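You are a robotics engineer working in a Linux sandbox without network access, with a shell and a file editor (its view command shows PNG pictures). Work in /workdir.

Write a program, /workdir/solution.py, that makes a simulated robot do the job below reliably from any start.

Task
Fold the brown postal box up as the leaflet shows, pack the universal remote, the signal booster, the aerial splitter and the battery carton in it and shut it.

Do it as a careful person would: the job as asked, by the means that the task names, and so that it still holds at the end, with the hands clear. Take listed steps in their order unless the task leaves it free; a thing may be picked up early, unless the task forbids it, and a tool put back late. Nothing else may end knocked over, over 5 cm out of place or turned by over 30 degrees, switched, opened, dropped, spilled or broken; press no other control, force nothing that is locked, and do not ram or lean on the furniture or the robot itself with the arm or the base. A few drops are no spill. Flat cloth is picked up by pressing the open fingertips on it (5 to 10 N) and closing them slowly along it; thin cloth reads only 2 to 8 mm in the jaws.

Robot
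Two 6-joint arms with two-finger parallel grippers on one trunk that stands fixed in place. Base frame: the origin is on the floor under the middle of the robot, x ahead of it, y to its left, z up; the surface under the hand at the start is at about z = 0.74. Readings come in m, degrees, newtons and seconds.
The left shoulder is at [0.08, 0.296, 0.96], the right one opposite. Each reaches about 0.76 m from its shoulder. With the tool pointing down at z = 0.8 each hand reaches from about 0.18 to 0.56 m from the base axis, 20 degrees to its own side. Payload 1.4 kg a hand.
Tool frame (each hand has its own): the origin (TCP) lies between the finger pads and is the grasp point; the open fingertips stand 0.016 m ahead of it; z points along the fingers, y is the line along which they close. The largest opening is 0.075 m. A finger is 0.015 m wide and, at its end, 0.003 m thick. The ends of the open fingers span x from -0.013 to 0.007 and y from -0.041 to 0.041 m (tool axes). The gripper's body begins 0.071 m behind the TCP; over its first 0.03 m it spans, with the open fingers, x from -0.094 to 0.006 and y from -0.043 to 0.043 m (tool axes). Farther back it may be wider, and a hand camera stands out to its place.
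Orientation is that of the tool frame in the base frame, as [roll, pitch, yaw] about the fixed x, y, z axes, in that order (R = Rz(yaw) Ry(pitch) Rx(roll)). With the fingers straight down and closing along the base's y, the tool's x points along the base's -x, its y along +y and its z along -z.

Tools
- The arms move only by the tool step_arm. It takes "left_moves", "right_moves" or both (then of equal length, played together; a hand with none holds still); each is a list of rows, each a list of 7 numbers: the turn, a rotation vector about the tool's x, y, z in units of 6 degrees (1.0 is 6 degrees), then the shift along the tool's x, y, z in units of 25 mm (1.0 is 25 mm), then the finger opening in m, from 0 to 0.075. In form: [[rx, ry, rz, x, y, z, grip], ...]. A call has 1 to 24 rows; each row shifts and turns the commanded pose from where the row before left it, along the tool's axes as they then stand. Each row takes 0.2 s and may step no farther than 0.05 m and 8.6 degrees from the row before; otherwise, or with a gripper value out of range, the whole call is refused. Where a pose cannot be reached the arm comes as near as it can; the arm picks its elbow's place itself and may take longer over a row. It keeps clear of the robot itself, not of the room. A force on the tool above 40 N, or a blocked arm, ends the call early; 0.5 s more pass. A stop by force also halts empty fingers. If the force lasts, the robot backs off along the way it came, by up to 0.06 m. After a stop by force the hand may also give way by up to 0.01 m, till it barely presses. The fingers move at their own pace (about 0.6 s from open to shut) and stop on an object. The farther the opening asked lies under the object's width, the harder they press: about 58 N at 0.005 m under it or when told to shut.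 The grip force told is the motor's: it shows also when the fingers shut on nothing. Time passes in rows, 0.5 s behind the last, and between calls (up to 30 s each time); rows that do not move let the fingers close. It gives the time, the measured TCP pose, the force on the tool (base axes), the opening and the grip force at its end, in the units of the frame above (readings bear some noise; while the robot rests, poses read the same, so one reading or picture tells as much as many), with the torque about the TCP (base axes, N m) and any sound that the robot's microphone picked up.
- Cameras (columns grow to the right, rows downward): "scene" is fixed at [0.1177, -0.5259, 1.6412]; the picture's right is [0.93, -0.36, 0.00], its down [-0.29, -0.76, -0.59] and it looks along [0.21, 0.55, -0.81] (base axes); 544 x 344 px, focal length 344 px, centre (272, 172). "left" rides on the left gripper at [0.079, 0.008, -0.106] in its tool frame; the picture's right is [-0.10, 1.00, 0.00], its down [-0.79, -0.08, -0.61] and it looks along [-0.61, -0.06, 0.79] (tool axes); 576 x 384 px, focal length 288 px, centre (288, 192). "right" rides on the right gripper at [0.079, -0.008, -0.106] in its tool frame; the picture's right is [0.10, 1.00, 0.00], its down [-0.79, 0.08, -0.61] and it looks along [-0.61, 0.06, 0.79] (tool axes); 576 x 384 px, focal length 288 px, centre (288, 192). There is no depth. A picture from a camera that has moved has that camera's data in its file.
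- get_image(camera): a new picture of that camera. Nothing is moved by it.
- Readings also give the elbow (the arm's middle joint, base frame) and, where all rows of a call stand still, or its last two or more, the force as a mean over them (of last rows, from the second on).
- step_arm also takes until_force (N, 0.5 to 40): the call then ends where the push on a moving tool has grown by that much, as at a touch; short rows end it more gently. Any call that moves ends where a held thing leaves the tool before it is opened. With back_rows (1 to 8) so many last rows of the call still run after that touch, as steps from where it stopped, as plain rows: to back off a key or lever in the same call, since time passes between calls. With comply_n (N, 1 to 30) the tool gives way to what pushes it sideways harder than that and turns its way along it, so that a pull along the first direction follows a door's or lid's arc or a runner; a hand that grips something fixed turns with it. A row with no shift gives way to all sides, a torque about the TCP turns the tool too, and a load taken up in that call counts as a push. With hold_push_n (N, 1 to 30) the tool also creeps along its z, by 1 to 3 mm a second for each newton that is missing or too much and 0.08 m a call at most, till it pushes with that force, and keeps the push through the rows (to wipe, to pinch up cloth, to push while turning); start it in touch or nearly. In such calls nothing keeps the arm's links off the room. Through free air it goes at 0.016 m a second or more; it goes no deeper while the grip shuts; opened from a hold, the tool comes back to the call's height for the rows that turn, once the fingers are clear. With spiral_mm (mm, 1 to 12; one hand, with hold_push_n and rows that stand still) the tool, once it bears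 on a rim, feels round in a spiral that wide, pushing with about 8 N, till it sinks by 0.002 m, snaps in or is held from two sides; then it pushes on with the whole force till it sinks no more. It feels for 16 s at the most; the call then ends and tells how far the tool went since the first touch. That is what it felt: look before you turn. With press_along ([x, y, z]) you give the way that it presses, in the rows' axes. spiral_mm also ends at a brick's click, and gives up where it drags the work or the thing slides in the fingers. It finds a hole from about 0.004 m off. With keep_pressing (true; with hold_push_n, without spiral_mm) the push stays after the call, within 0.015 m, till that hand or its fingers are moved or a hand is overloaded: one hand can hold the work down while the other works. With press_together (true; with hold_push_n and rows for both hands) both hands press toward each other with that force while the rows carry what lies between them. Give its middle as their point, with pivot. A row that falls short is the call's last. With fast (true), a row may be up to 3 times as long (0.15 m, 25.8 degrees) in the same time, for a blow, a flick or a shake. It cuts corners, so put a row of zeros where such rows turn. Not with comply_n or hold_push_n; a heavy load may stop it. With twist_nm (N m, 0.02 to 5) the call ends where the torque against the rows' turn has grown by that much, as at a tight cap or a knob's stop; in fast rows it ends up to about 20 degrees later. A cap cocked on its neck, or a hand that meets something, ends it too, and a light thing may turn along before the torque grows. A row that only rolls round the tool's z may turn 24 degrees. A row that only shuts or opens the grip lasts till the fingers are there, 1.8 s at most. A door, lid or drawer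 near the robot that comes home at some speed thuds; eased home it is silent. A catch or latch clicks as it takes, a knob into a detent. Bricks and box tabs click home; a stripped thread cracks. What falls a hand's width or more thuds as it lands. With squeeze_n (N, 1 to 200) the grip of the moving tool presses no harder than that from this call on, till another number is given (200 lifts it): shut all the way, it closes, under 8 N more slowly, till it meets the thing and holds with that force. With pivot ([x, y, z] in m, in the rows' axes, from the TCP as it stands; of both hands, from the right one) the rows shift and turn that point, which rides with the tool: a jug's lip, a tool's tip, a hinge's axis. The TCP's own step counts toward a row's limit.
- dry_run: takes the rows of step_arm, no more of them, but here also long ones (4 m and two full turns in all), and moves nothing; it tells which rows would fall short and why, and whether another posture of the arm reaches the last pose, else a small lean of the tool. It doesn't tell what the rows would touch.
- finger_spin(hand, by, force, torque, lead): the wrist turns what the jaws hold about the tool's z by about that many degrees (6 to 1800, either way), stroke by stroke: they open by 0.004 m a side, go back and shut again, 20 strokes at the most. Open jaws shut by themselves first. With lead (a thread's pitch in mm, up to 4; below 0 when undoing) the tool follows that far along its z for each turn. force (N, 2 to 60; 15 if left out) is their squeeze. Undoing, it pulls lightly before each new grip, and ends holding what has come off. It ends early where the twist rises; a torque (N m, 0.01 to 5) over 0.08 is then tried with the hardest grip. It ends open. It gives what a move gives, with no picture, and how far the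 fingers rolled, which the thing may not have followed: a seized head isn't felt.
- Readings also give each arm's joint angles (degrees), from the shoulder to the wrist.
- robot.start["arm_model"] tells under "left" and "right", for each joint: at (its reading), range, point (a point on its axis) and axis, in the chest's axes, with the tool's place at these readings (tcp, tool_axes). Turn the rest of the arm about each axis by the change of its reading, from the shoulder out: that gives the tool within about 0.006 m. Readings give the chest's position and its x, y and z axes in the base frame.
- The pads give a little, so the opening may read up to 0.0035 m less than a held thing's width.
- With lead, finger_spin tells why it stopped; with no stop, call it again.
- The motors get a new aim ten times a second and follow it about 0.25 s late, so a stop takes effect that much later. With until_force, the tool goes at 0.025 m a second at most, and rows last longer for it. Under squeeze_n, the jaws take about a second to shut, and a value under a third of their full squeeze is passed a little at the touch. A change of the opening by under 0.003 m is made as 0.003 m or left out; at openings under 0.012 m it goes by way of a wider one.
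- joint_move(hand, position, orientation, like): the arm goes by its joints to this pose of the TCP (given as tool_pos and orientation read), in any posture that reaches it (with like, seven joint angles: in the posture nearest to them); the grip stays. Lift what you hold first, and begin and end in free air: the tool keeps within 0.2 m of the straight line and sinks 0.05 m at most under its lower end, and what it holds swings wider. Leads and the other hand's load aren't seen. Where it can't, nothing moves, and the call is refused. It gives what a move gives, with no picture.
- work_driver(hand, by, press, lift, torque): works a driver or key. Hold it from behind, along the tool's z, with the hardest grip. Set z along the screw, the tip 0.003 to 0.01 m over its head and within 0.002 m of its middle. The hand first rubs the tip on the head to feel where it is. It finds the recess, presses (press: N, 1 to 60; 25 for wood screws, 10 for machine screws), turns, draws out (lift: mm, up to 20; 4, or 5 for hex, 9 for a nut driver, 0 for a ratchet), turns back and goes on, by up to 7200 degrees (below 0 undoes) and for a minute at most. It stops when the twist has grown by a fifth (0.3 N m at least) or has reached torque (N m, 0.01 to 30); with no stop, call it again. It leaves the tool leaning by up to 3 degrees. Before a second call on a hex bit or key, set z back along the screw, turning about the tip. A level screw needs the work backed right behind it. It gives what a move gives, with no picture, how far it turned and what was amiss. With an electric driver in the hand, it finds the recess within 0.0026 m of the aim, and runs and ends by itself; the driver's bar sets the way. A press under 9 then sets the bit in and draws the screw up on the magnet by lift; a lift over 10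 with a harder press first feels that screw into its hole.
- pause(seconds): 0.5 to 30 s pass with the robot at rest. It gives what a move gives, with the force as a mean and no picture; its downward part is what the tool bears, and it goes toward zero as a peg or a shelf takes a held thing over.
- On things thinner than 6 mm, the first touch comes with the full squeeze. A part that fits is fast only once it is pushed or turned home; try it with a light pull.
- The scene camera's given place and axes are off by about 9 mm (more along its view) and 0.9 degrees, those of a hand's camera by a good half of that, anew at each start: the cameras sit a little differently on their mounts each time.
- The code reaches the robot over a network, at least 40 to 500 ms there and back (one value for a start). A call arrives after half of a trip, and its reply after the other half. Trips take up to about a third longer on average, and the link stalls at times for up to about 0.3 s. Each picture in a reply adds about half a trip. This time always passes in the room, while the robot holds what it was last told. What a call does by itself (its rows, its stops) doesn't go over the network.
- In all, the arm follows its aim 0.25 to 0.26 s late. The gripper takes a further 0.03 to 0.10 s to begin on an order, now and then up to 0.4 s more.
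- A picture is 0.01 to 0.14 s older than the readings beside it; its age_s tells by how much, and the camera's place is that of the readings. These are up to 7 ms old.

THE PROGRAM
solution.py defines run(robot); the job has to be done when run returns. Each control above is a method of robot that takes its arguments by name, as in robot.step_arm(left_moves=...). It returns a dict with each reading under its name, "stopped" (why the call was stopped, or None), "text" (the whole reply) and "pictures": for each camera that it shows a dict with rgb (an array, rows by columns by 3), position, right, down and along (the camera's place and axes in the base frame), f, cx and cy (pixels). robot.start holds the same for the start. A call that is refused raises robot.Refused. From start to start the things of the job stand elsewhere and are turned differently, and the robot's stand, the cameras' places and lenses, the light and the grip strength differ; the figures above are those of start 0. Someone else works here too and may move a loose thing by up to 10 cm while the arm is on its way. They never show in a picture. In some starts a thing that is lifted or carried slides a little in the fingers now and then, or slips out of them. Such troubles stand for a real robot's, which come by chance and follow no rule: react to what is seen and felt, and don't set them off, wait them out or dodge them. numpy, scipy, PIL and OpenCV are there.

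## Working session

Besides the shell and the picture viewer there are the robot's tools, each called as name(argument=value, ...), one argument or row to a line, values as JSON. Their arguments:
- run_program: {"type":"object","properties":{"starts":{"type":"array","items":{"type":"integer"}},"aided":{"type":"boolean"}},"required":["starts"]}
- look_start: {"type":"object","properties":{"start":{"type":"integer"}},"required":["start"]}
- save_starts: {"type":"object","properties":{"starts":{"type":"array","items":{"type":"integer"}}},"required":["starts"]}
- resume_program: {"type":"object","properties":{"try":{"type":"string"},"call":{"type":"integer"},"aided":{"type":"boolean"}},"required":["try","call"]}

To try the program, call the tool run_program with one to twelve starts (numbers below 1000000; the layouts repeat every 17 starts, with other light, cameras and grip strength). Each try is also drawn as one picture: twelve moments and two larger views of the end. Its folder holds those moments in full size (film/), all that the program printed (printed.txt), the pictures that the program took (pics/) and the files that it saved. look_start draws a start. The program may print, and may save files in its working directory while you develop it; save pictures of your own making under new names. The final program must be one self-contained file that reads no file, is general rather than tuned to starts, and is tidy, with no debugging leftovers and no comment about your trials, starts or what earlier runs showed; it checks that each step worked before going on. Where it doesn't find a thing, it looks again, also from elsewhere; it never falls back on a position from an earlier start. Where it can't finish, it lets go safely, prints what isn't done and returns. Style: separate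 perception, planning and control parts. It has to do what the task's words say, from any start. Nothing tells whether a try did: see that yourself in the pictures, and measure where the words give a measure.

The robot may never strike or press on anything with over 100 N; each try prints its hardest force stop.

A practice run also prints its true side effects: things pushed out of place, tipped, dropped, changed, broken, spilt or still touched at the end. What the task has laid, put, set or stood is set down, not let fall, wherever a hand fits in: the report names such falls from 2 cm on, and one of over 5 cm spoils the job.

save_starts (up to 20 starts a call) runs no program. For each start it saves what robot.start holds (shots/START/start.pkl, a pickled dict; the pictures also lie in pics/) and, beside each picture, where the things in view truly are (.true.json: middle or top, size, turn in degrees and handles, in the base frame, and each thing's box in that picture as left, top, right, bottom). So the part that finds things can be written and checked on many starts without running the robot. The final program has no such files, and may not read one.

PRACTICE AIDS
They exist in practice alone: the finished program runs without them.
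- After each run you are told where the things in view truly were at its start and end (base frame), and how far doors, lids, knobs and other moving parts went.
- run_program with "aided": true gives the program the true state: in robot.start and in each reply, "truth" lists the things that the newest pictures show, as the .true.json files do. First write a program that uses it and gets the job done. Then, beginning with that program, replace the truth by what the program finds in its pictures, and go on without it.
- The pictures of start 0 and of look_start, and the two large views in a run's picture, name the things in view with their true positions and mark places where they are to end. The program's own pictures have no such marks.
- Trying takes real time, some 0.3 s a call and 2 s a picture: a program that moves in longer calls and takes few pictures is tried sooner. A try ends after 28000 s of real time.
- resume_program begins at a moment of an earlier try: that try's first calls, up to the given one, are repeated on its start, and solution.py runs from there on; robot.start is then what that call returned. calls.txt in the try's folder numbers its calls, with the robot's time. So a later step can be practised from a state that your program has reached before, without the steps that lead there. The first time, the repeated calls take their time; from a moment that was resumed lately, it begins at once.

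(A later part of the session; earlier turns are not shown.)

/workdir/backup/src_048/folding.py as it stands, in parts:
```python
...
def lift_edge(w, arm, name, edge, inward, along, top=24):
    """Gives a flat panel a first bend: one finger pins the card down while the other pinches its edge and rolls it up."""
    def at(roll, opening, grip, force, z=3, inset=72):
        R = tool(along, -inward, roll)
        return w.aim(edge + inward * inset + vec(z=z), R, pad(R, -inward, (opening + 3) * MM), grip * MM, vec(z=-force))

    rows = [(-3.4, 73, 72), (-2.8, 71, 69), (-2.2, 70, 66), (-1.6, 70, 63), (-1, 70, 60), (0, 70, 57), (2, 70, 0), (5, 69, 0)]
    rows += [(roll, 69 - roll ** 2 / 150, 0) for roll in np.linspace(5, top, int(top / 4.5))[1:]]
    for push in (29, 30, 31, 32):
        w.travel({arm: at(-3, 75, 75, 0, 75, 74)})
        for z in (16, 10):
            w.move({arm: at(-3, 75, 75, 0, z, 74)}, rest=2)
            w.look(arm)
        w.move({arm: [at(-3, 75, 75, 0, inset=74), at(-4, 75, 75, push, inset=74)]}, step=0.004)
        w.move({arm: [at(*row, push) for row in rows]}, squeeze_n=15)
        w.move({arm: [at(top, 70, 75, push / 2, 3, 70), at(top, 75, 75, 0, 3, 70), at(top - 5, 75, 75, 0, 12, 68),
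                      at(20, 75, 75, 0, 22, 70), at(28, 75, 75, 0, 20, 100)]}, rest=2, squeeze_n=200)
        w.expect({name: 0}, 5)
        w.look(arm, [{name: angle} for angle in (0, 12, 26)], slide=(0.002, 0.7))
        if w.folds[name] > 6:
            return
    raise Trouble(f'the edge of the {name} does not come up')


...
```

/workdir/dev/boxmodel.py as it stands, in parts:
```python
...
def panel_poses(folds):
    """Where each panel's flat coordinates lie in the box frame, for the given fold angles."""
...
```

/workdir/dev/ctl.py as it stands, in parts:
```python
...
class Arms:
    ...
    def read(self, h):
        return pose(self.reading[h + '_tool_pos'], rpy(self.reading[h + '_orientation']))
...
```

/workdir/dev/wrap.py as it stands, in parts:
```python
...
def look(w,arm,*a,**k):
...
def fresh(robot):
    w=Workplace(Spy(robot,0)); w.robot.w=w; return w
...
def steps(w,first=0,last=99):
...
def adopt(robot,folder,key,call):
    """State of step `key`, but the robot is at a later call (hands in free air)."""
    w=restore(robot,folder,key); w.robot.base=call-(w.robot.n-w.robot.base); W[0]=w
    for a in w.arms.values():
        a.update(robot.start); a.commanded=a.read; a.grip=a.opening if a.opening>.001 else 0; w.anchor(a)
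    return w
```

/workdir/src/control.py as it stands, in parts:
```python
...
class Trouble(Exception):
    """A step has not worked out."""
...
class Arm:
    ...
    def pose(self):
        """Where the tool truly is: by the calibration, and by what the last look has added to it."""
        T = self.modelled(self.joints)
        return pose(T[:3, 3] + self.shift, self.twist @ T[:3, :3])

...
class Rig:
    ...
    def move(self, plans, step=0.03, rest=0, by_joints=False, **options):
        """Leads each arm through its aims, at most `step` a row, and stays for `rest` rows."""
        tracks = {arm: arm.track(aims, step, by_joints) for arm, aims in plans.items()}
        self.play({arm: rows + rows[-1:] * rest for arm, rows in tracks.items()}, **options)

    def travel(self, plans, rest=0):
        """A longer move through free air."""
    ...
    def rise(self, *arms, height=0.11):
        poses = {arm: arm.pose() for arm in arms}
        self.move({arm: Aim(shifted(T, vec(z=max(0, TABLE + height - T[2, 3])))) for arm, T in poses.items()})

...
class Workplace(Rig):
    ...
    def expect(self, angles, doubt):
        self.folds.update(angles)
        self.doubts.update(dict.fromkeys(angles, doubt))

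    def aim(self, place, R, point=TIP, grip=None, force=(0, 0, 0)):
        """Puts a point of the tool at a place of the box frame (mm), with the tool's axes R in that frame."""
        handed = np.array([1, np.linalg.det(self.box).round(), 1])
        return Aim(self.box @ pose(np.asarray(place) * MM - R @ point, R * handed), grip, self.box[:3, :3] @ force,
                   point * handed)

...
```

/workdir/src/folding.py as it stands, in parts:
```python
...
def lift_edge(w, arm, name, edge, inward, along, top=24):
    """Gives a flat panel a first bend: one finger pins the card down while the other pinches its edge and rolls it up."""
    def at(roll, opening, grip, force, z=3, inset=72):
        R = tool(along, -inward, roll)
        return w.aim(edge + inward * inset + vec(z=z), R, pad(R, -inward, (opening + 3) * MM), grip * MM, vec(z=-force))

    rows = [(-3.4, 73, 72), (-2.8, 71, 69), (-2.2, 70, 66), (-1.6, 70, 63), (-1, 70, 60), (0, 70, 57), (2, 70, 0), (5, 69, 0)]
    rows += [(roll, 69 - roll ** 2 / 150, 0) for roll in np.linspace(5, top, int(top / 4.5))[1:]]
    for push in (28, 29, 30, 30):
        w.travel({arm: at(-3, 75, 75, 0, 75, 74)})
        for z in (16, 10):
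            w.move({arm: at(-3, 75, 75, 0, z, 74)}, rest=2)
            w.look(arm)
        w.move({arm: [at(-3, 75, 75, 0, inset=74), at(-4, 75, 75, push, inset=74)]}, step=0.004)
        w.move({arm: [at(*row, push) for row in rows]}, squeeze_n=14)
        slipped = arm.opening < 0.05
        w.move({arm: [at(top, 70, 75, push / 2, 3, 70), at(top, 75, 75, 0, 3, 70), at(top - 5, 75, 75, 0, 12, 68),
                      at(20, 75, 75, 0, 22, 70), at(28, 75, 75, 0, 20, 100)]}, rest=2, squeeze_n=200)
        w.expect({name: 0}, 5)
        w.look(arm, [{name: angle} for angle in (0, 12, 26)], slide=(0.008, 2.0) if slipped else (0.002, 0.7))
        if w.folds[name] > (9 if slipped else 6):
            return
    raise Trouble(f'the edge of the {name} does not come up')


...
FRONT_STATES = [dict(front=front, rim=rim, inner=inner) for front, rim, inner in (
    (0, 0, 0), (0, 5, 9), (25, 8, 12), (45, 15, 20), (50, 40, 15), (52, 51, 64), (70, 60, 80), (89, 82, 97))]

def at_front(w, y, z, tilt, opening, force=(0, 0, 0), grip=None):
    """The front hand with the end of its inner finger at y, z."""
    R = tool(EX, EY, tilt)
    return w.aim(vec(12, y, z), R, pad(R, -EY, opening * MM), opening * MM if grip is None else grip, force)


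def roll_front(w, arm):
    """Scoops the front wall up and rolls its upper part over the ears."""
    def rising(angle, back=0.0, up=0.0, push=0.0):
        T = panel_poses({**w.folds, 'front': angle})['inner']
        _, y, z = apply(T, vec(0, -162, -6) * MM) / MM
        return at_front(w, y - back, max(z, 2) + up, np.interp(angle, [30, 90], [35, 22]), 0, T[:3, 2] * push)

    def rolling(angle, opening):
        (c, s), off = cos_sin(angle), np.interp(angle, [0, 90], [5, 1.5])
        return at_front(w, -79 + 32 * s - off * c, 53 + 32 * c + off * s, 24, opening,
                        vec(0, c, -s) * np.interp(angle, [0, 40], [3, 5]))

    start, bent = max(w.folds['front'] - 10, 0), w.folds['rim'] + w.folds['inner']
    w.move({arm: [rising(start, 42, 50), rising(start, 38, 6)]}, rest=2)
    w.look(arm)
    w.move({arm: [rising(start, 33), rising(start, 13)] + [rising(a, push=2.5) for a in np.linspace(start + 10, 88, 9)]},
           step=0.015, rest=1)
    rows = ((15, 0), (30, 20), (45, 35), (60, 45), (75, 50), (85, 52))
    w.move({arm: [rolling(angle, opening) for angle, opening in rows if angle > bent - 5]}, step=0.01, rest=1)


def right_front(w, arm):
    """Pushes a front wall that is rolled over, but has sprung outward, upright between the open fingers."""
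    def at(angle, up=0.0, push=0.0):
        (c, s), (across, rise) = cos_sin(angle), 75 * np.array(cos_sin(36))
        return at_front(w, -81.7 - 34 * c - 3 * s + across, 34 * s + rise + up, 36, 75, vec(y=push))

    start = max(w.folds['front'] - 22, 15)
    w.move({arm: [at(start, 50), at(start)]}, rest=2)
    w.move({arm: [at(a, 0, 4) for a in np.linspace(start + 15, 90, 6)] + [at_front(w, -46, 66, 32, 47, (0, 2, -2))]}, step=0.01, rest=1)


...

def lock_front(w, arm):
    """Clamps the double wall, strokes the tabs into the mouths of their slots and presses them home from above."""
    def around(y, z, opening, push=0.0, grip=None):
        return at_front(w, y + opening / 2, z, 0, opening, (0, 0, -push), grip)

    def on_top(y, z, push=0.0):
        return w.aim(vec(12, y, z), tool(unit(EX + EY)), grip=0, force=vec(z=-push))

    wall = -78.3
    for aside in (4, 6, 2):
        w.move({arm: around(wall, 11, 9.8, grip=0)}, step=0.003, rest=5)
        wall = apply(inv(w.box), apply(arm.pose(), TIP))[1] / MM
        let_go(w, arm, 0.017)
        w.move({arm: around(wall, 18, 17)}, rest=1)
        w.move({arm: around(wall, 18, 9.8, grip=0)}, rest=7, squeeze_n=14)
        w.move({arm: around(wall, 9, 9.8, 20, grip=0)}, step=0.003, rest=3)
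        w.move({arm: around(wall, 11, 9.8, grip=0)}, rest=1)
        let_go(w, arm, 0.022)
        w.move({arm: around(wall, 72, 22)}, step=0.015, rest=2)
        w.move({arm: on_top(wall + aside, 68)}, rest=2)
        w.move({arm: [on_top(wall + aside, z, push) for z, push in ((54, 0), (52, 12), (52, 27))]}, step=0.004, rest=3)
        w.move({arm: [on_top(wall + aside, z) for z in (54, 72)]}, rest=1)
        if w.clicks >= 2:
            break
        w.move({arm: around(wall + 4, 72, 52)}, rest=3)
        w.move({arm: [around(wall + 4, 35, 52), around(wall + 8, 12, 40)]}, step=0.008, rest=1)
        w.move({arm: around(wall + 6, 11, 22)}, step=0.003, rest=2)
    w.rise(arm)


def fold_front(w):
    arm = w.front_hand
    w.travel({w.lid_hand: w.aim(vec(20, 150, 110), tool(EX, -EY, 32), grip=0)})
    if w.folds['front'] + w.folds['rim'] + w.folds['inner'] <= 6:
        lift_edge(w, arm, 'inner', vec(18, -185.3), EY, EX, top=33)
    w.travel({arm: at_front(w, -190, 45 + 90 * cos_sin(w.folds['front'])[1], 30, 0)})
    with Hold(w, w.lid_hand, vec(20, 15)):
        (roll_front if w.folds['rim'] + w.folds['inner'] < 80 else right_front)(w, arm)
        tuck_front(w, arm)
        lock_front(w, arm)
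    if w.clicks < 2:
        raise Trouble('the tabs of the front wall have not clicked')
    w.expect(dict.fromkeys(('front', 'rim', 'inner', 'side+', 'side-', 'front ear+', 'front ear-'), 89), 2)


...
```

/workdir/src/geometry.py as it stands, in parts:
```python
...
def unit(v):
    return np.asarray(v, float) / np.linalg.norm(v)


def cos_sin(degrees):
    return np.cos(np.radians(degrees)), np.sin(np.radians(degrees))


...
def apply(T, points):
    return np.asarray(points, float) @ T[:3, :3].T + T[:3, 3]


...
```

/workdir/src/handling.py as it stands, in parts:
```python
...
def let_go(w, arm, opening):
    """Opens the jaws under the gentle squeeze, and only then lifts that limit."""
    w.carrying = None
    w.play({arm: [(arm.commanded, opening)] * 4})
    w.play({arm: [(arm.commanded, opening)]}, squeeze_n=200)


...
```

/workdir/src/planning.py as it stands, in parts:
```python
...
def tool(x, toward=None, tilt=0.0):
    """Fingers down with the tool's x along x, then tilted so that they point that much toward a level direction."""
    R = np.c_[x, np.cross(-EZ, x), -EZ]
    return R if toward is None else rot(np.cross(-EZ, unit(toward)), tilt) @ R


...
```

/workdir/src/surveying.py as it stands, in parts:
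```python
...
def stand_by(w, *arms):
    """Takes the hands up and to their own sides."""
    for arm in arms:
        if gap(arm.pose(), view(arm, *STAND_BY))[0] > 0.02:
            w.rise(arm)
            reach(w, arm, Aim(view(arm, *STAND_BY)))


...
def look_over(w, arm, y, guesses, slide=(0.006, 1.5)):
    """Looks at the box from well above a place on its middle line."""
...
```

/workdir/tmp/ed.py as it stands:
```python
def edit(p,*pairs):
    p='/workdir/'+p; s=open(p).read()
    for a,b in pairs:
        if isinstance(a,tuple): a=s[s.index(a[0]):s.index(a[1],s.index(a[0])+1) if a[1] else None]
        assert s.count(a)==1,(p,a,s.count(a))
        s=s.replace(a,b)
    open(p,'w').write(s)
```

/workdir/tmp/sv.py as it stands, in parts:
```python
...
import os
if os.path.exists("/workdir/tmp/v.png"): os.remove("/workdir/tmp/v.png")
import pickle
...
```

```bash
cd /workdir && W=190 tmp/lg 058_start13 184 300 "_front|CLICK|==" | grep -v let_go
```

```text
 [190] t324 carry_out/fold_front 1 r p[389.5 -120.8 120.1] F[4 0 -2] o0.0 
 [191] t324 carry_out/fold_front 1 l p[386.9 235.2 57.6] F[1 -0 -2] o0.0 
 [192] t326 fold_front/__enter__ 4 r p[381 13 90.9] F[-4 -2 0] o0.0 
 [193] t327 fold_front/__enter__ 3 r p[382.9 14.1 28] F[-1 -0 1] o0.0 
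 [194] t330 fold_front/__enter__ 9 r p[382.9 13 12.9] F[-2 -2 21] o0.0 
 [196] t331 fold_front/roll_front 5 l p[387.6 245.3 24.9] F[-1 0 2] o0.0 >> inner=13 
 [199] t335 fold_front/roll_front 14 l p[391.8 131 95.6] F[-3 3 -0] o0.0 >> inner=25 rim=9 front=77 
 [201] t338 fold_front/roll_front 10 l p[391.9 115.4 60.1] F[-1 0 5] o50.7 >> rim=18 inner=69 front=88 
 [203] t340 fold_front/tuck_front 5 l p[392.1 112.7 49] F[-3 2 4] o40.1 >> rim=17 inner=99 front=90 
 [205] t342 fold_front/tuck_front 6 l p[392.5 110 28.4] F[-4 2 4] o34.7 >> inner=126 front=88 rim=14 
 [207] t344 fold_front/tuck_front 5 l p[393.3 115.7 26.2] F[4 -4 0] o23.8 G13 >> inner=136 front=90 rim=20 
 [209] t346 fold_front/lock_front 8 l p[392.6 122.9 23.8] F[2 -2 -7] o8.2 G50 >> front=91 inner=123 rim=56 
 [215] t351 fold_front/lock_front 2 l p[393.4 120.5 30.2] F[4 -3 -5] o16.3 G3 >> inner=126 front=90 rim=43 
 [217] t354 fold_front/lock_front 8 l p[393.3 122.1 30.7] F[-5 0 -2] o12.2 G10 >> inner=125 front=91 rim=49 
 [219] t357 fold_front/lock_front 11 l p[392.9 123.7 19.2] F[3 -3 14] o8.5 G31 >> front=90 inner=121 rim=59 
 [221] t358 fold_front/lock_front 2 l p[392.4 122.7 21.5] F[-3 -0 -4] o8.5 G31 >> front=90 inner=120 rim=59 
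 [227] t364 fold_front/lock_front 7 l p[392 124.4 86.9] F[-0 -1 -3] o21.4 >> inner=74 rim=31 front=52 
 [229] t366 fold_front/lock_front 8 l p[390.6 119.5 82.1] F[4 -3 -2] o0.0 >> inner=74 rim=31 front=52 
 [231] t370 fold_front/lock_front 14 l p[387.1 118.7 63.4] F[1 1 27] o0.0 >> inner=90 rim=34 front=50 
 [233] t371 fold_front/lock_front 3 l p[391.7 117 85.1] F[0 1 -3] o0.0 >> inner=74 rim=31 front=50 
 [235] t374 fold_front/lock_front 9 l p[393.7 117.5 89.3] F[-4 3 0] o52.4 >> inner=74 rim=31 front=50 
 [237] t376 fold_front/lock_front 9 l p[387.7 128.6 33.4] F[-1 3 5] o40.5 >> inner=123 front=10 rim=47 
 [239] t378 fold_front/lock_front 3 l p[388.4 123.9 31.4] F[-0 0 4] o22.4 >> inner=127 front=15 rim=49 
 [241] t380 fold_front/lock_front 7 l p[391.8 121.4 27.1] F[-2 0 0] o0.0 >> front=26 inner=84 rim=31 
 [247] t384 fold_front/lock_front 2 l p[391.6 121.3 31.6] F[1 -0 -3] o17.0 >> front=22 inner=76 rim=31 
 [249] t388 fold_front/lock_front 8 l p[392.3 120.6 32.7] F[-2 1 -1] o0.0 >> front=26 inner=74 rim=31 
 [251] t390 fold_front/lock_front 11 l p[394.7 123.1 18.7] F[3 -2 14] o0.0 >> front=24 inner=74 rim=30 
 [253] t392 fold_front/lock_front 2 l p[393.4 123.2 24.5] F[0 -0 -2] o0.0 >> front=25 inner=72 rim=30 
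 [259] t397 fold_front/lock_front 7 l p[392.2 122.4 85] F[0 -0 -2] o22.1 >> inner=67 front=26 rim=27 
 [261] t399 fold_front/lock_front 8 l p[390.4 116.1 81] F[-0 0 -0] o0.0 >> inner=67 front=26 rim=27 
 [263] t403 fold_front/lock_front 15 l p[391.2 126.3 50] F[0 0 2] o0.0 >> inner=67 front=23 rim=27 
 [265] t404 fold_front/lock_front 3 l p[393.1 116.2 82.6] F[1 -1 -2] o0.0 >> inner=67 front=26 rim=27 
 [267] t407 fold_front/lock_front 9 l p[395.4 117.7 88.2] F[-5 2 1] o52.0 >> inner=67 front=26 rim=27 
 [269] t410 fold_front/lock_front 9 l p[391.6 114.5 30.2] F[-2 2 2] o39.8 >> front=18 inner=74 rim=30 
 [271] t411 fold_front/lock_front 3 l p[392.1 115.5 28.7] F[-2 1 1] o21.8 >> front=20 inner=74 rim=30 
 [273] t413 fold_front/lock_front 7 l p[391.4 122.3 24.9] F[4 -3 -2] o0.0 >> front=20 inner=74 rim=30 
 [279] t418 fold_front/lock_front 2 l p[392.5 121.3 30.7] F[2 -1 -2] o17.0 >> front=20 inner=72 rim=29 
 [281] t421 fold_front/lock_front 8 l p[392.4 121.8 31] F[1 -2 -1] o0.0 >> front=20 inner=72 rim=29 
 [283] t424 fold_front/lock_front 11 l p[394.8 123.9 18.7] F[3 -2 15] o0.0 >> front=20 inner=72 rim=29 
 [285] t425 fold_front/lock_front 2 l p[393 123.8 24.1] F[2 -1 -2] o0.0 >> front=20 inner=72 rim=29 
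 [291] t430 fold_front/lock_front 7 l p[394.2 123.5 84.7] F[0 -1 -2] o22.1 >> inner=70 front=20 rim=28 
 [293] t432 fold_front/lock_front 8 l p[389.5 121.4 80] F[3 -2 -2] o0.0 >> inner=70 front=20 rim=28 
 [295] t436 fold_front/lock_front 14 l p[391.6 131.4 49.2] F[-2 1 2] o0.0 >> inner=70 front=18 rim=28 
 [297] t438 fold_front/lock_front 3 l p[392.6 120.5 82.2] F[0 -1 -1] o0.0 >> inner=70 front=20 rim=28 
 [299] t440 fold_front/lock_front 9 l p[395.2 118.9 88.8] F[-4 3 0] o52.0 >> inner=70 front=20 rim=28 
```

```bash
cd /workdir && cat > tmp/e1.py <<'EOF'
import sys; sys.path.insert(0,'/workdir/tmp')
from ed import edit
edit('src/folding.py',
(("def roll_front(w, arm):","def right_front"),'''def roll_front(w, arm):
    """Scoops the front wall up and rolls its upper part over the ears.

    The push begins just above the two creases of the wall's top; from farther up only one of them might give."""
    def rising(angle, back=0.0, up=0.0, push=0.0):
        T = panel_poses({**w.folds, 'front': angle})['inner']
        _, y, z = apply(T, vec(0, np.interp(angle - start, [15, 60], [-162, -147]), -6) * MM) / MM
        return at_front(w, y - back, max(z, 2) + up, np.interp(angle, [30, 90], [35, 22]), 0, T[:3, 2] * push)

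    def rolling(angle, lever, opening, push):
        (c, s), off = cos_sin(angle), np.interp(angle, [0, 90], [5, 1.5])
        return at_front(w, -79 + lever * s - off * c, 53 + lever * c + off * s, 24, opening, vec(0, c, -s) * push)

    start, bent = max(w.folds['front'] - 10, 0), w.folds['rim'] + w.folds['inner']
    w.move({arm: [rising(start, 42, 50), rising(start, 38, 6)]}, rest=2)
    w.look(arm)
    w.move({arm: [rising(start, 33), rising(start, 13)] + [rising(a, push=2.5) for a in np.linspace(start + 10, 88, 9)]},
           step=0.015, rest=1)
    w.move({arm: [rolling(10, 13, 0, 5), rolling(25, 13, 0, 9)]}, step=0.008, rest=2)
    rows = ((40, 18, 20, 7), (52, 26, 35, 5), (63, 32, 45, 5), (75, 32, 50, 5), (85, 32, 52, 5))
    w.move({arm: [rolling(*row) for row in rows if row[0] > bent - 5]}, step=0.01, rest=1)


'''),
(("def lock_front(w, arm):","def fold_front"),'''def lock_front(w, arm):
    """Clamps the double wall, strokes the tabs down into their slots and presses them home from above."""
    def around(z, opening, push=0.0, grip=None):
        return at_front(w, wall + opening / 2, z, 0, opening, (0, 0, -push), grip)

    def on_top(z, push=0.0):
        return w.aim(vec(12, wall + 4, z), tool(unit(EX + EY)), grip=0, force=vec(z=-push))

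    wall = -78.3
    for squeeze, push in ((14, 20), (18, 25), (24, 28)):
        w.move({arm: around(11, 9.8, grip=0)}, step=0.003, rest=5)
        if not 0.005 < arm.opening < 0.012:
            raise Trouble('the double wall is not between the fingers')
        wall = apply(inv(w.box), apply(arm.pose(), TIP))[1] / MM
        let_go(w, arm, 0.017)
        w.move({arm: around(18, 17)}, rest=1)
        w.move({arm: around(18, 9.8, grip=0)}, rest=7, squeeze_n=squeeze)
        w.move({arm: around(9, 9.8, push, grip=0)}, step=0.003, rest=3)
        w.move({arm: around(11, 9.8, grip=0)}, rest=1)
        let_go(w, arm, 0.022 if w.clicks >= 2 else 0.017)
        if w.clicks >= 2:
            break
    w.move({arm: around(72, 22)}, step=0.015, rest=2)
    w.move({arm: on_top(68)}, rest=2)
    w.move({arm: [on_top(54), on_top(52, 12), on_top(52, 25)]}, step=0.004, rest=3)
    w.move({arm: [on_top(54), on_top(72)]}, rest=1)
    w.rise(arm)


'''))
EOF
python3 tmp/e1.py
```

```text
(no output)
```

resume_program(
  try="054_start13",
  call=187,
  aided=true,
)

```text
start 13: the program ran to its end; ended at 422 s after 95 calls; force stops 0; side effects: none; picture: runs/059_start13/film.png
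truly, at the start (base frame, m): brown postal box middle [0.487, 0.007, 0.741], turned -171.0 degrees; universal remote middle [0.593, 0.29, 0.749], turned 134.0 degrees; brown postal box inside top [0.487, 0.005, 0.743], turned -171.0 degrees; signal booster middle [0.435, -0.37, 0.751], turned -108.0 degrees; aerial splitter middle [0.392, -0.464, 0.748], turned 79.0 degrees; battery carton middle [0.455, 0.29, 0.748], turned -10.0 degrees; brown postal box right front ear middle [0.346, 0.094, 0.741], turned to -0.0 degrees (shut 90.0, open 0.0); brown postal box right lid wing middle [0.404, -0.219, 0.741], turned to 0.0 degrees (shut 90.0, open 0.0); brown postal box right back ear middle [0.378, -0.117, 0.741], turned to 0.0 degrees (shut 90.0, open 0.0); brown postal box right side middle [0.362, -0.012, 0.741], turned to 0.0 degrees (shut 90.0, open 0.0); brown postal box front wall middle [0.471, 0.112, 0.741], turned to -0.0 degrees (shut 90.0, open 0.0); brown postal box wall top middle [0.467, 0.139, 0.741], turned to -0.0 degrees (shut 90.0, open 0.0); brown postal box inner wall middle [0.463, 0.166, 0.741], turned to -0.0 degrees (shut 90.0, open 0.0); brown postal box lid middle [0.518, -0.198, 0.741], turned to 0.0 degrees (shut 90.0, open 0.0); brown postal box back wall middle [0.503, -0.098, 0.741], turned to -0.0 degrees (shut 90.0, open 0.0); brown postal box lid flap middle [0.532, -0.294, 0.741], turned to 0.0 degrees (shut 90.0, open 0.0)
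truly, at the end (base frame, m): brown postal box middle [0.406, 0.039, 0.742], turned -178.0 degrees; universal remote middle [0.593, 0.29, 0.749], turned 134.0 degrees; brown postal box inside top [0.406, 0.037, 0.743], turned -178.0 degrees; signal booster middle [0.435, -0.37, 0.751], turned -108.0 degrees; aerial splitter middle [0.392, -0.464, 0.748], turned 79.0 degrees; battery carton middle [0.455, 0.346, 0.748], turned 1.0 degrees; brown postal box lid flap middle [0.415, -0.265, 0.742], turned to 0.2 degrees (shut 90.0, open 0.0); brown postal box right lid wing middle [0.297, -0.175, 0.742], turned to 0.1 degrees (shut 90.0, open 0.0); brown postal box wall top middle [0.403, 0.152, 0.783], turned to 33.6 degrees (shut 90.0, open 0.0); brown postal box lid middle [0.412, -0.168, 0.742], turned to -0.0 degrees (shut 90.0, open 0.0); brown postal box inner wall middle [0.403, 0.129, 0.795], turned to 74.6 degrees (shut 90.0, open 0.0); brown postal box right front ear middle [0.331, 0.116, 0.767], turned to 88.4 degrees (shut 90.0, open 0.0); brown postal box front wall middle [0.403, 0.136, 0.761], turned to 51.2 degrees (shut 90.0, open 0.0); brown postal box right back ear middle [0.334, -0.043, 0.767], turned to 87.4 degrees (shut 90.0, open 0.0); brown postal box left front ear middle [0.476, 0.121, 0.766], turned to 87.4 degrees (shut 90.0, open 0.0); brown postal box left lid wing middle [0.528, -0.168, 0.742], turned to 0.1 degrees (shut 90.0, open 0.0)
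truly, parts that move: brown postal box right front ear turns from 90 (shut) to 0 (open) degrees: -0 at the start, -0 to 93 on the way, 88.4 at the end; brown postal box right lid wing turns from 90 (shut) to 0 (open) degrees: 0 at the start, 0 to 0.1 on the way, 0.1 at the end; brown postal box right back ear turns from 90 (shut) to 0 (open) degrees: 0 at the start, 0 to 87.4 on the way, 87.4 at the end; brown postal box right side turns from 90 (shut) to 0 (open) degrees: 0 at the start, 0 to 90.5 on the way, 88.8 at the end; brown postal box front wall turns from 90 (shut) to 0 (open) degrees: -0 at the start, -0 to 90.6 on the way, 51.2 at the end; brown postal box wall top turns from 90 (shut) to 0 (open) degrees: -0 at the start, -0 to 60.3 on the way, 33.6 at the end; brown postal box inner wall turns from 90 (shut) to 0 (open) degrees: -0 at the start, -0 to 134.1 on the way, 74.6 at the end; brown postal box lid turns from 90 (shut) to 0 (open) degrees: 0 at the start, 0 to 0 on the way, -0 at the end
FAILED 5 ['[275] folding and locking the front wall: the tabs of the front wall have not clicked']
```

```bash
cd /workdir && W=190 tmp/lg 059_start13 195 300 "_front|CLICK|==" | grep -v let_go
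```

```text
 [196] t331 fold_front/roll_front 5 l p[388.4 245.4 24.7] F[0 1 2] o0.0 >> inner=13 
 [199] t335 fold_front/roll_front 14 l p[391.3 134.4 79.7] F[-0 3 -2] o0.0 >> inner=26 rim=7 front=80 
 [201] t337 fold_front/roll_front 6 l p[391.9 120.3 80.1] F[-4 7 1] o0.0 >> inner=26 rim=8 front=90 
 [203] t339 fold_front/roll_front 7 l p[392 120.3 60] F[1 1 6] o50.7 >> rim=21 inner=65 front=91 
 [205] t341 fold_front/tuck_front 5 l p[392.4 112.1 48.5] F[-4 1 5] o39.8 >> rim=21 inner=96 front=90 
 [207] t343 fold_front/tuck_front 6 l p[392.5 110.1 27.9] F[-4 2 3] o34.7 G2 >> inner=124 front=88 rim=17 
 [209] t346 fold_front/tuck_front 5 l p[393.2 116.2 26] F[5 -4 0] o23.1 G10 >> inner=134 front=90 rim=23 
 [211] t348 fold_front/lock_front 8 l p[392.9 123.1 24] F[-6 2 -6] o8.5 G31 >> front=91 inner=122 rim=57 
 [217] t352 fold_front/lock_front 2 l p[393.5 120.1 30] F[-0 -2 -5] o17.0 G2 >> inner=124 front=90 rim=43 
 [219] t356 fold_front/lock_front 8 l p[393.4 122.3 30.8] F[4 -2 -0] o10.9 G11 >> inner=123 front=91 rim=52 
 [221] t359 fold_front/lock_front 11 l p[391 124.6 26] F[1 -1 25] o8.5 G22 >> inner=120 front=90 rim=59 
 [223] t360 fold_front/lock_front 2 l p[392.9 122.4 28.7] F[0 0 5] o8.5 G22 >> inner=120 front=90 rim=60 
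 [229] t365 fold_front/lock_front 6 l p[392.8 123 27.6] F[-4 2 2] o8.2 G41 >> front=91 inner=122 rim=57 
 [235] t370 fold_front/lock_front 2 l p[392.7 119.8 30.7] F[1 -2 -4] o17.0 >> inner=120 front=90 rim=48 
 [237] t373 fold_front/lock_front 8 l p[393.2 123.1 30.7] F[2 -2 0] o8.5 G22 >> inner=121 front=91 rim=58 
 [239] t376 fold_front/lock_front 13 l p[390.2 125.5 24.5] F[2 -0 29] o8.8 G22 >> inner=119 front=90 rim=60 
 [241] t378 fold_front/lock_front 2 l p[393.1 123.3 28.8] F[0 -0 4] o8.5 G22 >> inner=119 front=90 rim=60 
 [247] t383 fold_front/lock_front 6 l p[392.9 123.1 28.9] F[5 -3 5] o8.2 G52 >> front=91 inner=122 rim=57 
 [253] t388 fold_front/lock_front 2 l p[392.9 120.5 30.9] F[1 -1 -4] o17.0 >> inner=119 front=90 rim=49 
 [255] t390 fold_front/lock_front 8 l p[392.8 123.4 31] F[-5 2 -3] o8.5 G28 >> inner=122 front=91 rim=58 
 [257] t394 fold_front/lock_front 13 l p[389.3 126 23.6] F[1 -1 28] o8.5 G29 >> inner=120 front=90 rim=60 
 [259] t395 fold_front/lock_front 2 l p[392.7 122.5 29.8] F[-2 0 5] o8.5 G29 >> inner=120 front=90 rim=60 
 [265] t400 fold_front/lock_front 7 l p[392.1 125.5 86.1] F[0 -1 -2] o22.4 >> inner=75 rim=34 front=52 
 [267] t403 fold_front/lock_front 8 l p[389.6 121 81] F[0 -0 -1] o0.0 >> inner=75 rim=34 front=52 
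 [269] t406 fold_front/lock_front 13 l p[388.1 119.5 63.1] F[0 1 27] o0.0 >> inner=88 rim=35 front=51 
 [271] t407 fold_front/lock_front 3 l p[390.2 117.5 83.7] F[1 0 -2] o0.0 >> inner=75 rim=34 front=51 
 [273] t408 lock_front/rise 1 l p[393.7 116.1 104.6] F[1 1 -1] o0.0 >> inner=75 rim=34 front=51 
 [274] t410 fold_front/__exit__ 6 r p[386.5 16.1 23.3] F[1 0 -3] o0.0 
 [275] t412 fold_front/__exit__ 4 r p[390.8 -2.1 111.3] F[4 2 -2] o0.0 
== [282] t422 5 folding and locking the front wall: box(417,33,-89) inner=75 rim=34 front=51 fear+=88 bear+=87 fear-=87 bear-=91 side+=89 side-=89
```

```bash
cd /workdir && cat > tmp/e1.py <<'EOF'
import sys; sys.path.insert(0,'/workdir/tmp')
from ed import edit
edit('src/folding.py',
("[-162, -147])","[-162, -151])"),
("""    w.move({arm: [rolling(10, 13, 0, 5), rolling(25, 13, 0, 9)]}, step=0.008, rest=2)
    rows = ((40, 18, 20, 7), (52, 26, 35, 5), (63, 32, 45, 5), (75, 32, 50, 5), (85, 32, 52, 5))
""","""    w.move({arm: [rolling(10, 17, 0, 6), rolling(25, 17, 0, 13)]}, step=0.008, rest=2)
    w.move({arm: [rolling(40, 17, 0, 13)]}, step=0.008, rest=2)
    w.move({arm: [rolling(55, 17, 0, 13)]}, step=0.008, rest=2)
    rows = ((60, 26, 30, 7), (67, 32, 45, 5), (75, 32, 50, 5), (85, 32, 52, 5))
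"""))
EOF
python3 tmp/e1.py; sed -n 1,96p src/geometry.py | grep -n -A14 -E "^def (tool|pad|gaze)"
```

```text
(no output)
```

resume_program(
  try="054_start13",
  call=187,
  aided=true,
)

```text
start 13: the program ran to its end; ended at 424 s after 99 calls; force stops 0; side effects: none; picture: runs/060_start13/film.png
truly, at the start (base frame, m): brown postal box middle [0.487, 0.007, 0.741], turned -171.0 degrees; universal remote middle [0.593, 0.29, 0.749], turned 134.0 degrees; brown postal box inside top [0.487, 0.005, 0.743], turned -171.0 degrees; signal booster middle [0.435, -0.37, 0.751], turned -108.0 degrees; aerial splitter middle [0.392, -0.464, 0.748], turned 79.0 degrees; battery carton middle [0.455, 0.29, 0.748], turned -10.0 degrees; brown postal box right front ear middle [0.346, 0.094, 0.741], turned to -0.0 degrees (shut 90.0, open 0.0); brown postal box right lid wing middle [0.404, -0.219, 0.741], turned to 0.0 degrees (shut 90.0, open 0.0); brown postal box right back ear middle [0.378, -0.117, 0.741], turned to 0.0 degrees (shut 90.0, open 0.0); brown postal box right side middle [0.362, -0.012, 0.741], turned to 0.0 degrees (shut 90.0, open 0.0); brown postal box front wall middle [0.471, 0.112, 0.741], turned to -0.0 degrees (shut 90.0, open 0.0); brown postal box wall top middle [0.467, 0.139, 0.741], turned to -0.0 degrees (shut 90.0, open 0.0); brown postal box inner wall middle [0.463, 0.166, 0.741], turned to -0.0 degrees (shut 90.0, open 0.0); brown postal box lid middle [0.518, -0.198, 0.741], turned to 0.0 degrees (shut 90.0, open 0.0); brown postal box back wall middle [0.503, -0.098, 0.741], turned to -0.0 degrees (shut 90.0, open 0.0); brown postal box lid flap middle [0.532, -0.294, 0.741], turned to 0.0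 degrees (shut 90.0, open 0.0)
truly, at the end (base frame, m): brown postal box middle [0.406, 0.04, 0.742], turned -178.0 degrees; universal remote middle [0.593, 0.29, 0.749], turned 134.0 degrees; brown postal box inside top [0.407, 0.039, 0.743], turned -178.0 degrees; signal booster middle [0.435, -0.37, 0.751], turned -108.0 degrees; aerial splitter middle [0.392, -0.464, 0.748], turned 79.0 degrees; battery carton middle [0.455, 0.346, 0.748], turned 1.0 degrees; brown postal box lid flap middle [0.415, -0.263, 0.742], turned to 0.2 degrees (shut 90.0, open 0.0); brown postal box right lid wing middle [0.297, -0.173, 0.742], turned to 0.1 degrees (shut 90.0, open 0.0); brown postal box wall top middle [0.403, 0.153, 0.783], turned to 33.8 degrees (shut 90.0, open 0.0); brown postal box lid middle [0.413, -0.167, 0.741], turned to -0.0 degrees (shut 90.0, open 0.0); brown postal box inner wall middle [0.404, 0.13, 0.795], turned to 74.2 degrees (shut 90.0, open 0.0); brown postal box right front ear middle [0.331, 0.117, 0.767], turned to 88.4 degrees (shut 90.0, open 0.0); brown postal box front wall middle [0.404, 0.137, 0.761], turned to 51.4 degrees (shut 90.0, open 0.0); brown postal box right back ear middle [0.334, -0.041, 0.767], turned to 87.4 degrees (shut 90.0, open 0.0); brown postal box left lid wing middle [0.528, -0.167, 0.742], turned to 0.1 degrees (shut 90.0, open 0.0); brown postal box left front ear middle [0.477, 0.122, 0.766], turned to 87.4 degrees (shut 90.0, open 0.0)
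truly, parts that move: brown postal box right front ear turns from 90 (shut) to 0 (open) degrees: -0 at the start, -0 to 92.8 on the way, 88.4 at the end; brown postal box right lid wing turns from 90 (shut) to 0 (open) degrees: 0 at the start, 0 to 0.1 on the way, 0.1 at the end; brown postal box right back ear turns from 90 (shut) to 0 (open) degrees: 0 at the start, 0 to 87.4 on the way, 87.4 at the end; brown postal box right side turns from 90 (shut) to 0 (open) degrees: 0 at the start, 0 to 90.7 on the way, 88.8 at the end; brown postal box front wall turns from 90 (shut) to 0 (open) degrees: -0 at the start, -0 to 90.6 on the way, 51.4 at the end; brown postal box wall top turns from 90 (shut) to 0 (open) degrees: -0 at the start, -0 to 60.3 on the way, 33.8 at the end; brown postal box inner wall turns from 90 (shut) to 0 (open) degrees: -0 at the start, -0 to 136.6 on the way, 74.2 at the end; brown postal box lid turns from 90 (shut) to 0 (open) degrees: 0 at the start, 0 to 0 on the way, -0 at the end
FAILED 5 ['[279] folding and locking the front wall: the tabs of the front wall have not clicked']
```

```bash
cd /workdir && W=190 tmp/lg 060_start13 195 240 "_front|CLICK|==" | grep -v let_go
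```

```text
 [196] t331 fold_front/roll_front 5 l p[388.3 245.2 24.7] F[0 1 2] o0.0 >> inner=13 
 [199] t335 fold_front/roll_front 14 l p[391.4 133.7 84.8] F[-2 3 -1] o0.0 >> inner=27 rim=8 front=78 
 [201] t337 fold_front/roll_front 6 l p[392.1 113.6 84.7] F[-4 7 1] o0.0 >> inner=31 rim=11 front=90 
 [203] t339 fold_front/roll_front 3 l p[392.1 110.7 81.7] F[-1 5 4] o0.0 >> inner=38 rim=14 front=91 
 [205] t340 fold_front/roll_front 4 l p[392.1 108.5 77.6] F[-2 4 7] o0.0 >> inner=44 rim=19 front=91 
 [207] t342 fold_front/roll_front 6 l p[393.3 115.8 60.2] F[1 -2 5] o50.3 >> rim=21 inner=64 front=90 
 [209] t344 fold_front/tuck_front 5 l p[393.2 112 48.2] F[-1 0 4] o38.8 >> rim=21 inner=97 front=90 
 [211] t346 fold_front/tuck_front 6 l p[393 110.1 27.9] F[-3 3 2] o36.4 G2 >> inner=120 front=86 rim=17 
 [213] t348 fold_front/tuck_front 5 l p[393.6 115.8 24.3] F[1 -1 1] o24.1 G17 >> front=90 inner=136 rim=19 
 [215] t351 fold_front/lock_front 8 l p[393.2 123.5 22.9] F[-5 2 -5] o8.2 G50 >> front=91 inner=123 rim=56 
 [221] t356 fold_front/lock_front 2 l p[393.8 120.9 30.2] F[0 -2 -4] o16.7 >> inner=126 front=90 rim=42 
 [223] t359 fold_front/lock_front 8 l p[393.6 123.1 30.7] F[-6 2 -2] o10.5 G12 >> inner=123 front=91 rim=53 
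 [225] t362 fold_front/lock_front 11 l p[392.9 124 24.2] F[-2 0 25] o8.5 G26 >> front=90 inner=120 rim=59 
 [227] t363 fold_front/lock_front 2 l p[393.4 123.7 26.8] F[-1 -0 1] o8.5 G26 >> front=90 inner=120 rim=59 
 [233] t368 fold_front/lock_front 6 l p[393.3 123.6 26.7] F[-6 1 1] o8.2 G52 >> front=91 inner=123 rim=57 
 [239] t373 fold_front/lock_front 2 l p[393.2 120.7 30.6] F[-0 -2 -3] o17.0 >> inner=120 front=90 rim=47 
```

```bash
cd /workdir && for d in runs/04[4-8]_* runs/054_*; do echo -n "$(basename $d): "; grep -A1 "fold_front/roll_front 5" $d/log.txt | grep LOOK | head -1 | sed -E 's/.*true//; s/\| off.*//' | grep -oE "(rim|inner|front)=-?[0-9]+" | tr '\n' ' '; echo; done
```

```text
044_start0: 
044_start1: 
045_start1: 
045_start10: 
045_start2: 
045_start3: 
045_start4: 
045_start5: 
046_start1: 
047_start1: 
048_start1: inner=9 rim=5 
048_start10: inner=9 rim=4 
048_start2: inner=6 rim=6 
048_start3: inner=9 rim=4 
048_start4: inner=8 rim=6 
048_start5: inner=8 rim=5 
048_start7: inner=7 rim=6 
048_start9: inner=10 rim=4 
054_start11: rim=9 
054_start12: inner=10 rim=4 
054_start13: inner=13 
054_start14: rim=10 
054_start15: rim=11 
054_start16: inner=-1 rim=12 
054_start6: inner=6 rim=6 
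054_start8: inner=2 rim=10 
```

```bash
cd /workdir && cat > tmp/e1.py <<'EOF'
import sys; sys.path.insert(0,'/workdir/tmp')
from ed import edit
old=open('/workdir/backup/src_054/folding.py').read()
roll=old[old.index("def roll_front(w, arm):"):old.index("def right_front")]
edit('src/folding.py',
(("def roll_front(w, arm):","def right_front"),roll),
("for row in rows]}, squeeze_n=14)","for row in rows]}, squeeze_n=15)"),
("((14, 20), (18, 25), (24, 28))","((14, 20), (18, 24), (22, 26))"),
("""    arm = w.front_hand
    w.travel({w.lid_hand: w.aim(vec(20, 150, 110), tool(EX, -EY, 32), grip=0)})
    if w.folds['front'] + w.folds['rim'] + w.folds['inner'] <= 6:
""","""    arm = w.front_hand
    if front_is_locked(w):
        return
    w.clicks = 0
    w.travel({w.lid_hand: w.aim(vec(20, 150, 110), tool(EX, -EY, 32), grip=0)})
    if w.folds['front'] + w.folds['rim'] + w.folds['inner'] <= 6:
"""),
("""    if w.clicks < 2:
        raise Trouble('the tabs of the front wall have not clicked')
    w.expect(dict.fromkeys(('front', 'rim', 'inner', 'side+', 'side-', 'front ear+', 'front ear-'), 89), 2)
""","""    w.expect(dict.fromkeys(('side+', 'side-', 'front ear+', 'front ear-'), 89), 2)
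    w.expect(FRONT_STATES[-1], 3)
    stand_by(w, w.lid_hand)
    look_over(w, arm, -20, FRONT_STATES[-4:])
    if not front_is_locked(w):
        raise Trouble('the tabs of the front wall are not home')
"""),
("def fold_front(w):","""def front_is_locked(w):
    return w.clicks >= 2 and w.folds['front'] > 80 and w.folds['rim'] + w.folds['inner'] > 165


def fold_front(w):"""),
("(89, 82, 97))]","(89, 90, 89))]"),
)
EOF
python3 tmp/e1.py
cat src/planning.py
```

```text
from control import *

# ======================================================================================================================
# Planning
# ======================================================================================================================

# ---- How the fingers meet the card -----------------------------------------------------------------------------------

def tool(x, toward=None, tilt=0.0):
    """Fingers down with the tool's x along x, then tilted so that they point that much toward a level direction."""
    R = np.c_[x, np.cross(-EZ, x), -EZ]
    return R if toward is None else rot(np.cross(-EZ, unit(toward)), tilt) @ R


def gaze(x, y, z, facing=0.0, tilt=0.0, lean=0.0):
    """A tool pose whose camera looks toward a heading."""
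    ahead = rot(EZ, facing)[:, 0]
    return pose([x, y, z], rot(ahead, lean) @ tool(-ahead, ahead, tilt))


def pad(R, facing, opening=OPEN):
    """The end of the finger whose pad faces that way, in the tool frame."""
    return vec(0, -np.sign(R[:, 1] @ facing) * opening / 2, TIP[2])


def finger_surface():
    """Points on the pad and the back of the finger on the +y side, with the jaws shut."""
    points = []
    for up in np.arange(0, 62, 2.0):
        thickness = np.interp(up, [0, 16, 36, 61], [3, 5, 11, 25])
        for x in np.linspace(-6 - up, 6.5, 7 + int(up / 2)):
            points += [(x, 0, 16 - up), (x, np.interp(x, [-6 - up, -6], [3, thickness]), 16 - up)]
    return np.array(points) * MM


FINGER = finger_surface()


def against(name, folds, spot, R, point):
    """Where a finger's end is when the finger touches a panel's outer face near a spot, and the face's inward normal."""
    T = panel_poses(folds)[name]
    finger = np.vstack([FINGER * [1, side, 1] - TIP for side in ([np.sign(point[1])] if point[1] else [1, -1])])
    surface = finger @ (T[:3, :3].T @ R).T + vec(*spot) * MM
    depth = surface[within(PANELS[name][3], surface[:, :2]), 2].max()
    return apply(T, vec(*spot) * MM - depth * EZ) / MM, T[:3, 2]


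# ---- Room on the table -----------------------------------------------------------------------------------------------

class Solid:
    """A box-shaped region, given by its frame and its lowest and highest corner in that frame."""

    def __init__(self, frame, low, high):
        self.frame, self.low, self.high = frame, np.array(low, float), np.array(high, float)

    def points(self, spacing=0.012):
        axes = [np.linspace(a, b, 2 + int((b - a) / spacing)) for a, b in zip(self.low, self.high)]
        grid = np.stack(np.meshgrid(*axes), -1).reshape(-1, 3)
        return apply(self.frame, grid[((grid == self.low) | (grid == self.high)).any(1)])

    def distance(self, points):
        local = apply(inv(self.frame), points)
        return np.linalg.norm(np.maximum(0, np.maximum(self.low - local, local - self.high)), axis=-1).min()


def clearance(solids, points):
    return min((solid.distance(points) for solid in solids), default=1.0)


def thing_solid(name, place):
    size = THINGS[name].size
    return Solid(place, size * [-0.5, -0.5, 0], size * [0.5, 0.5, 1])


def card_solids(box, folds):
    return [Solid(box @ T, [*PANELS[name][3].min(0), 0], [*PANELS[name][3].max(0), CARD * MM])
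            for name, T in panel_poses(folds).items()]


def leaflet_solids(foot):
    """The leaflet, which leans back from its foot, and the room behind it."""
    if foot is None:
        return []
    along = vec(*(foot[1] - foot[0]))
    frame = pose([*foot[0], TABLE], rot(EZ, heading(along) - 90) @ rot(EY, 30))
    return [Solid(frame, (0, -0.015, 0), (0.25, np.linalg.norm(along) + 0.015, 0.34))]


def work_zone(box):
    """Where the card lies and the hands come low while the box is folded."""
    return [Solid(box, vec(-x, low) * MM, vec(x, high, 30) * MM)
            for x, low, high in ((155, -140, 280), (100, -190, 326), (30, -235, 345))]


def swept_zone(frames):
    """Where the card passes as it slides through these frames, and the work zone at the last one."""
    way = [blend(a, b, t) for a, b in zip(frames, frames[1:]) for t in np.linspace(0, 1, 7)[1:]]
    return [solid for frame in way for solid in card_solids(frame, FLAT)] + work_zone(frames[-1])


HAND_BODY = np.vstack([Solid(np.eye(4), vec(*low) * MM, vec(*high) * MM).points(0.02) for low, high in (
    ((-94, -60, -101), (6, 60, -71)), ((-80, -35, -200), (-9, 35, -101)), ((0, -25, -145), (98, 25, -100)))])
TRUNK = [Solid(np.eye(4), (-0.1, -0.47, 0.78), (0.168, 0.47, 0.862)), Solid(np.eye(4), (-0.1, -0.37, 0.86), (0.13, 0.37, 1.05))]


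def hand_points(T, opening):
    finger = FINGER[::9] + vec(y=opening / 2)
    return apply(T, np.vstack([HAND_BODY, finger, finger * [1, -1, 1]]))


def obstacles(w, but=None):
    things = [thing_solid(name, place) for name, place in w.places.items() if name != but]
    return things + card_solids(w.box, w.folds) + leaflet_solids(w.leaflet) + TRUNK


def in_the_way(w, zone):
    """The things that the zone comes near to, and nearer than the card is now."""
    points = {name: thing_solid(name, place).points() for name, place in w.places.items() if name not in w.packed}
    return [name for name in points
            if clearance(zone, points[name]) < np.clip(clearance(card_solids(w.box, w.folds), points[name]), 0.004, 0.016)]


def work_places(w):
    """Two places for the box: one where the far side is within reach, and one for all the rest."""
    s = -np.sign(w.box[1, 1])

    def cost(frame, overhang, best):
        corners = np.vstack([solid.points(0.04) for solid in work_zone(frame)])
        return (200 * max(0, w.edge + overhang - frame[0, 3]) + 20 * np.linalg.norm(frame[:2, 3] * [1, s] - best)
                + 400 * max(0, 0.015 - clearance(leaflet_solids(w.leaflet), corners)) + len(in_the_way(w, work_zone(frame))))

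    far = [box_frame(x, s * y, -90 * s) for y in (0.05, 0.07, 0.09, 0.11) for x in np.arange(0.32, 0.332 + y / 2, 0.01)]
    near = [box_frame(x, s * y, -90 * s) for y in (0, 0.015, 0.03, 0.045) for x in np.arange(0.385, 0.42, 0.01)]
    return min(far, key=lambda frame: cost(frame, 0.05, (0.34, 0.06))), min(near, key=lambda frame: cost(frame, 0.1, (0.395, 0.025)))


# ---- Grasps ----------------------------------------------------------------------------------------------------------

TILTS = (15, 10, 20, 5, 25, 0, 30, 35, -10, -20, -28)


class Grasp:
    """A way to take a thing: the arm, which way round, how far askew and tilted, and how wide the jaws stand."""

    def __init__(self, arm, turn, askew, tilt, opening):
        self.arm, self.turn, self.askew, self.tilt, self.opening = arm, turn, askew, tilt, opening

    def at(self, place, back=0.0):
        x = place[:3, :3] @ rot(EZ, self.turn + self.askew)[:, 0]
        R = tool(x, -x, self.tilt)
        return pose(place[:3, 3] + vec(z=0.004 + back) - R @ TIP, R)


def slot(w, name, turn, aside=0.0):
    """The thing's place in the box, turned so that the tool's x points toward the robot there."""
    x, y = THINGS[name].slot
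    return pose(apply(w.box, vec(x + aside, y, CARD) * MM), rot(EZ, heading(w.box[:, 0]) - turn))


def on_card(w, place):
    return clearance(card_solids(w.box, w.folds), place[:3, 3]) < 0.004


def in_box(w, name, place):
    """Whether the thing lies between the walls, with room for the wings and the flap."""
    corners = apply(inv(w.box) @ place, block(*THINGS[name].size[:2] / MM, 0, 0))[:, :2] / MM
    return bool(((corners > (-96, -71)) & (corners < (96, 81))).all())


def packing_tilts(w, name):
    """The tilts at which the hand fits between the walls and stays clear of the robot."""
    place = slot(w, name, 0, THINGS[name].nudge)
    return [tilt for tilt in TILTS
            if 5 <= tilt <= 25 and clearance(TRUNK, hand_points(Grasp(None, 0, 0, tilt, 0).at(place), 0)) > 0.006]


def plan_grasp(w, name, tilts=TILTS):
    """The least awkward grasp that is within reach and clear of all else, or None."""
    solids, best = obstacles(w, name), (np.inf, None)
    place, width = w.places[name], THINGS[name].size[1]
    room = 0.001 if on_card(w, place) else 0.006
    for arm, turn, askew, tilt, opening in product(w.arms.values(), (0, 180), (0, -10, 10, -20, 20), tilts, (OPEN, width + 0.014)):
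        cost = abs(askew) + abs(tilt - 15) / 3 + 10 * (opening < OPEN) + 30 * abs(place[1, 3] - shoulder(arm.name)[1])
        if cost >= best[0] or askew and opening < OPEN:
            continue
        grasp = Grasp(arm, turn, askew, tilt, opening)
        margin = min(joint_margin(arm.name, grasp.at(place, back)) for back in (0, 0.07))
        if margin > 6 and all(clearance(solids, hand_points(grasp.at(place, up), opening)) > room for up in (0, 0.02)):
            best = min(best, (cost + max(0, 20 - margin), grasp), key=lambda option: option[0])
    return best[1]


def parking_place(w, name, grasp, zone):
    """The nearest free place on the table from which the same hand can pack the thing, or None."""
    s, here = SIDE[grasp.arm.name], w.places[name][:2, 3]
    others = [thing_solid(other, place) for other, place in w.places.items() if other != name]
    spots = sorted(product(np.arange(0.31, 0.55, 0.02), s * np.arange(0.24, 0.63, 0.02)), key=lambda p: np.linalg.norm(p - here))
    for x, y in spots:
        place = lying(x, y, 180 - grasp.turn)
        points = thing_solid(name, place).points(0.02)
        poses = [Grasp(None, grasp.turn, 0, tilt, 0).at(place) for tilt in (15, grasp.tilt)]
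        cells = np.round((points[:, :2] - MAP_ORIGIN) / CELL).astype(int)
        if (w.table[cells[:, 0], cells[:, 1]].all() and clearance(zone, points) > 0.032
                and clearance(others + leaflet_solids(w.leaflet), points) > 0.045
                and all(joint_margin(grasp.arm.name, T) > 12 and clearance(TRUNK, hand_points(T, 0)) > 0.006 for T in poses)):
            return place
    return None


def drawn_in(arm, T, radius=0.40):
    """The pose, moved toward the shoulder if it is farther out than where the hand can sweep clear of the leaflet."""
    out = (T[:3, 3] - shoulder(arm.name)) * [1, 1, 0]
    return shifted(T, -unit(out) * max(0, np.linalg.norm(out) - radius))


def viewpoint(arm, place, height, turn):
    """A pose from which the hand's camera has a good view of a place on the table."""
    out = (place[:3, 3] - shoulder(arm.name)) * [1, 1, 0]
    distance = np.linalg.norm(out)
    spot = shoulder(arm.name) + unit(out) * np.clip(distance - 0.03, 0.22, 0.48)
    T = gaze(max(spot[0], 0.27), spot[1], TABLE + height, heading(out), np.interp(distance, [0.2, 0.5, 0.75], [0, 12, 38]))
    return T @ pose(vec(), rot(EZ, turn))


def plan_fetch(w, arm, name):
    """The poses by which a shut finger draws a thing that is too far off for a grasp toward the shoulder, or None."""
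    place, solids = w.places[name], obstacles(w, name)
    out = unit((place[:3, 3] - shoulder(arm.name)) * [1, 1, 0])
    far_edge = (THINGS[name].size[:2] / 2 / np.maximum(np.abs(out @ place[:3, :2]), 1e-6)).min()
    for beyond in np.arange(0.022, -far_edge - 0.012, -0.005):
        height = np.interp(beyond, [0.004, 0.022], [THINGS[name].size[2], 0.006])
        for tilt, way in product(range(20, 60, 5), (1, -1)):
            R = tool(way * SIDE[arm.name] * np.cross(EZ, out), out, tilt)
            T = pose(place[:3, 3] + out * (far_edge + beyond) + vec(z=height) - R @ TIP, R)
            if (min(joint_margin(arm.name, shifted(T, by)) for by in (vec(), vec(z=0.04), -0.14 * out)) > 2
                    and clearance(solids, hand_points(T, 0)) > 0.008):
                return T, out, np.interp(beyond, [0.004, 0.022], [7, 2])
    return None
```

```bash
cd /workdir && cat > solution.py <<'EOF'
import sys; sys.path.insert(0,'/workdir/dev')
from wrap import *
def run(robot):
    steps(fresh(robot))
EOF
cp solution.py dev/full.py; python3 -c "import sys; sys.path.insert(0,'src'); import job"
```

```text
(no output)
```

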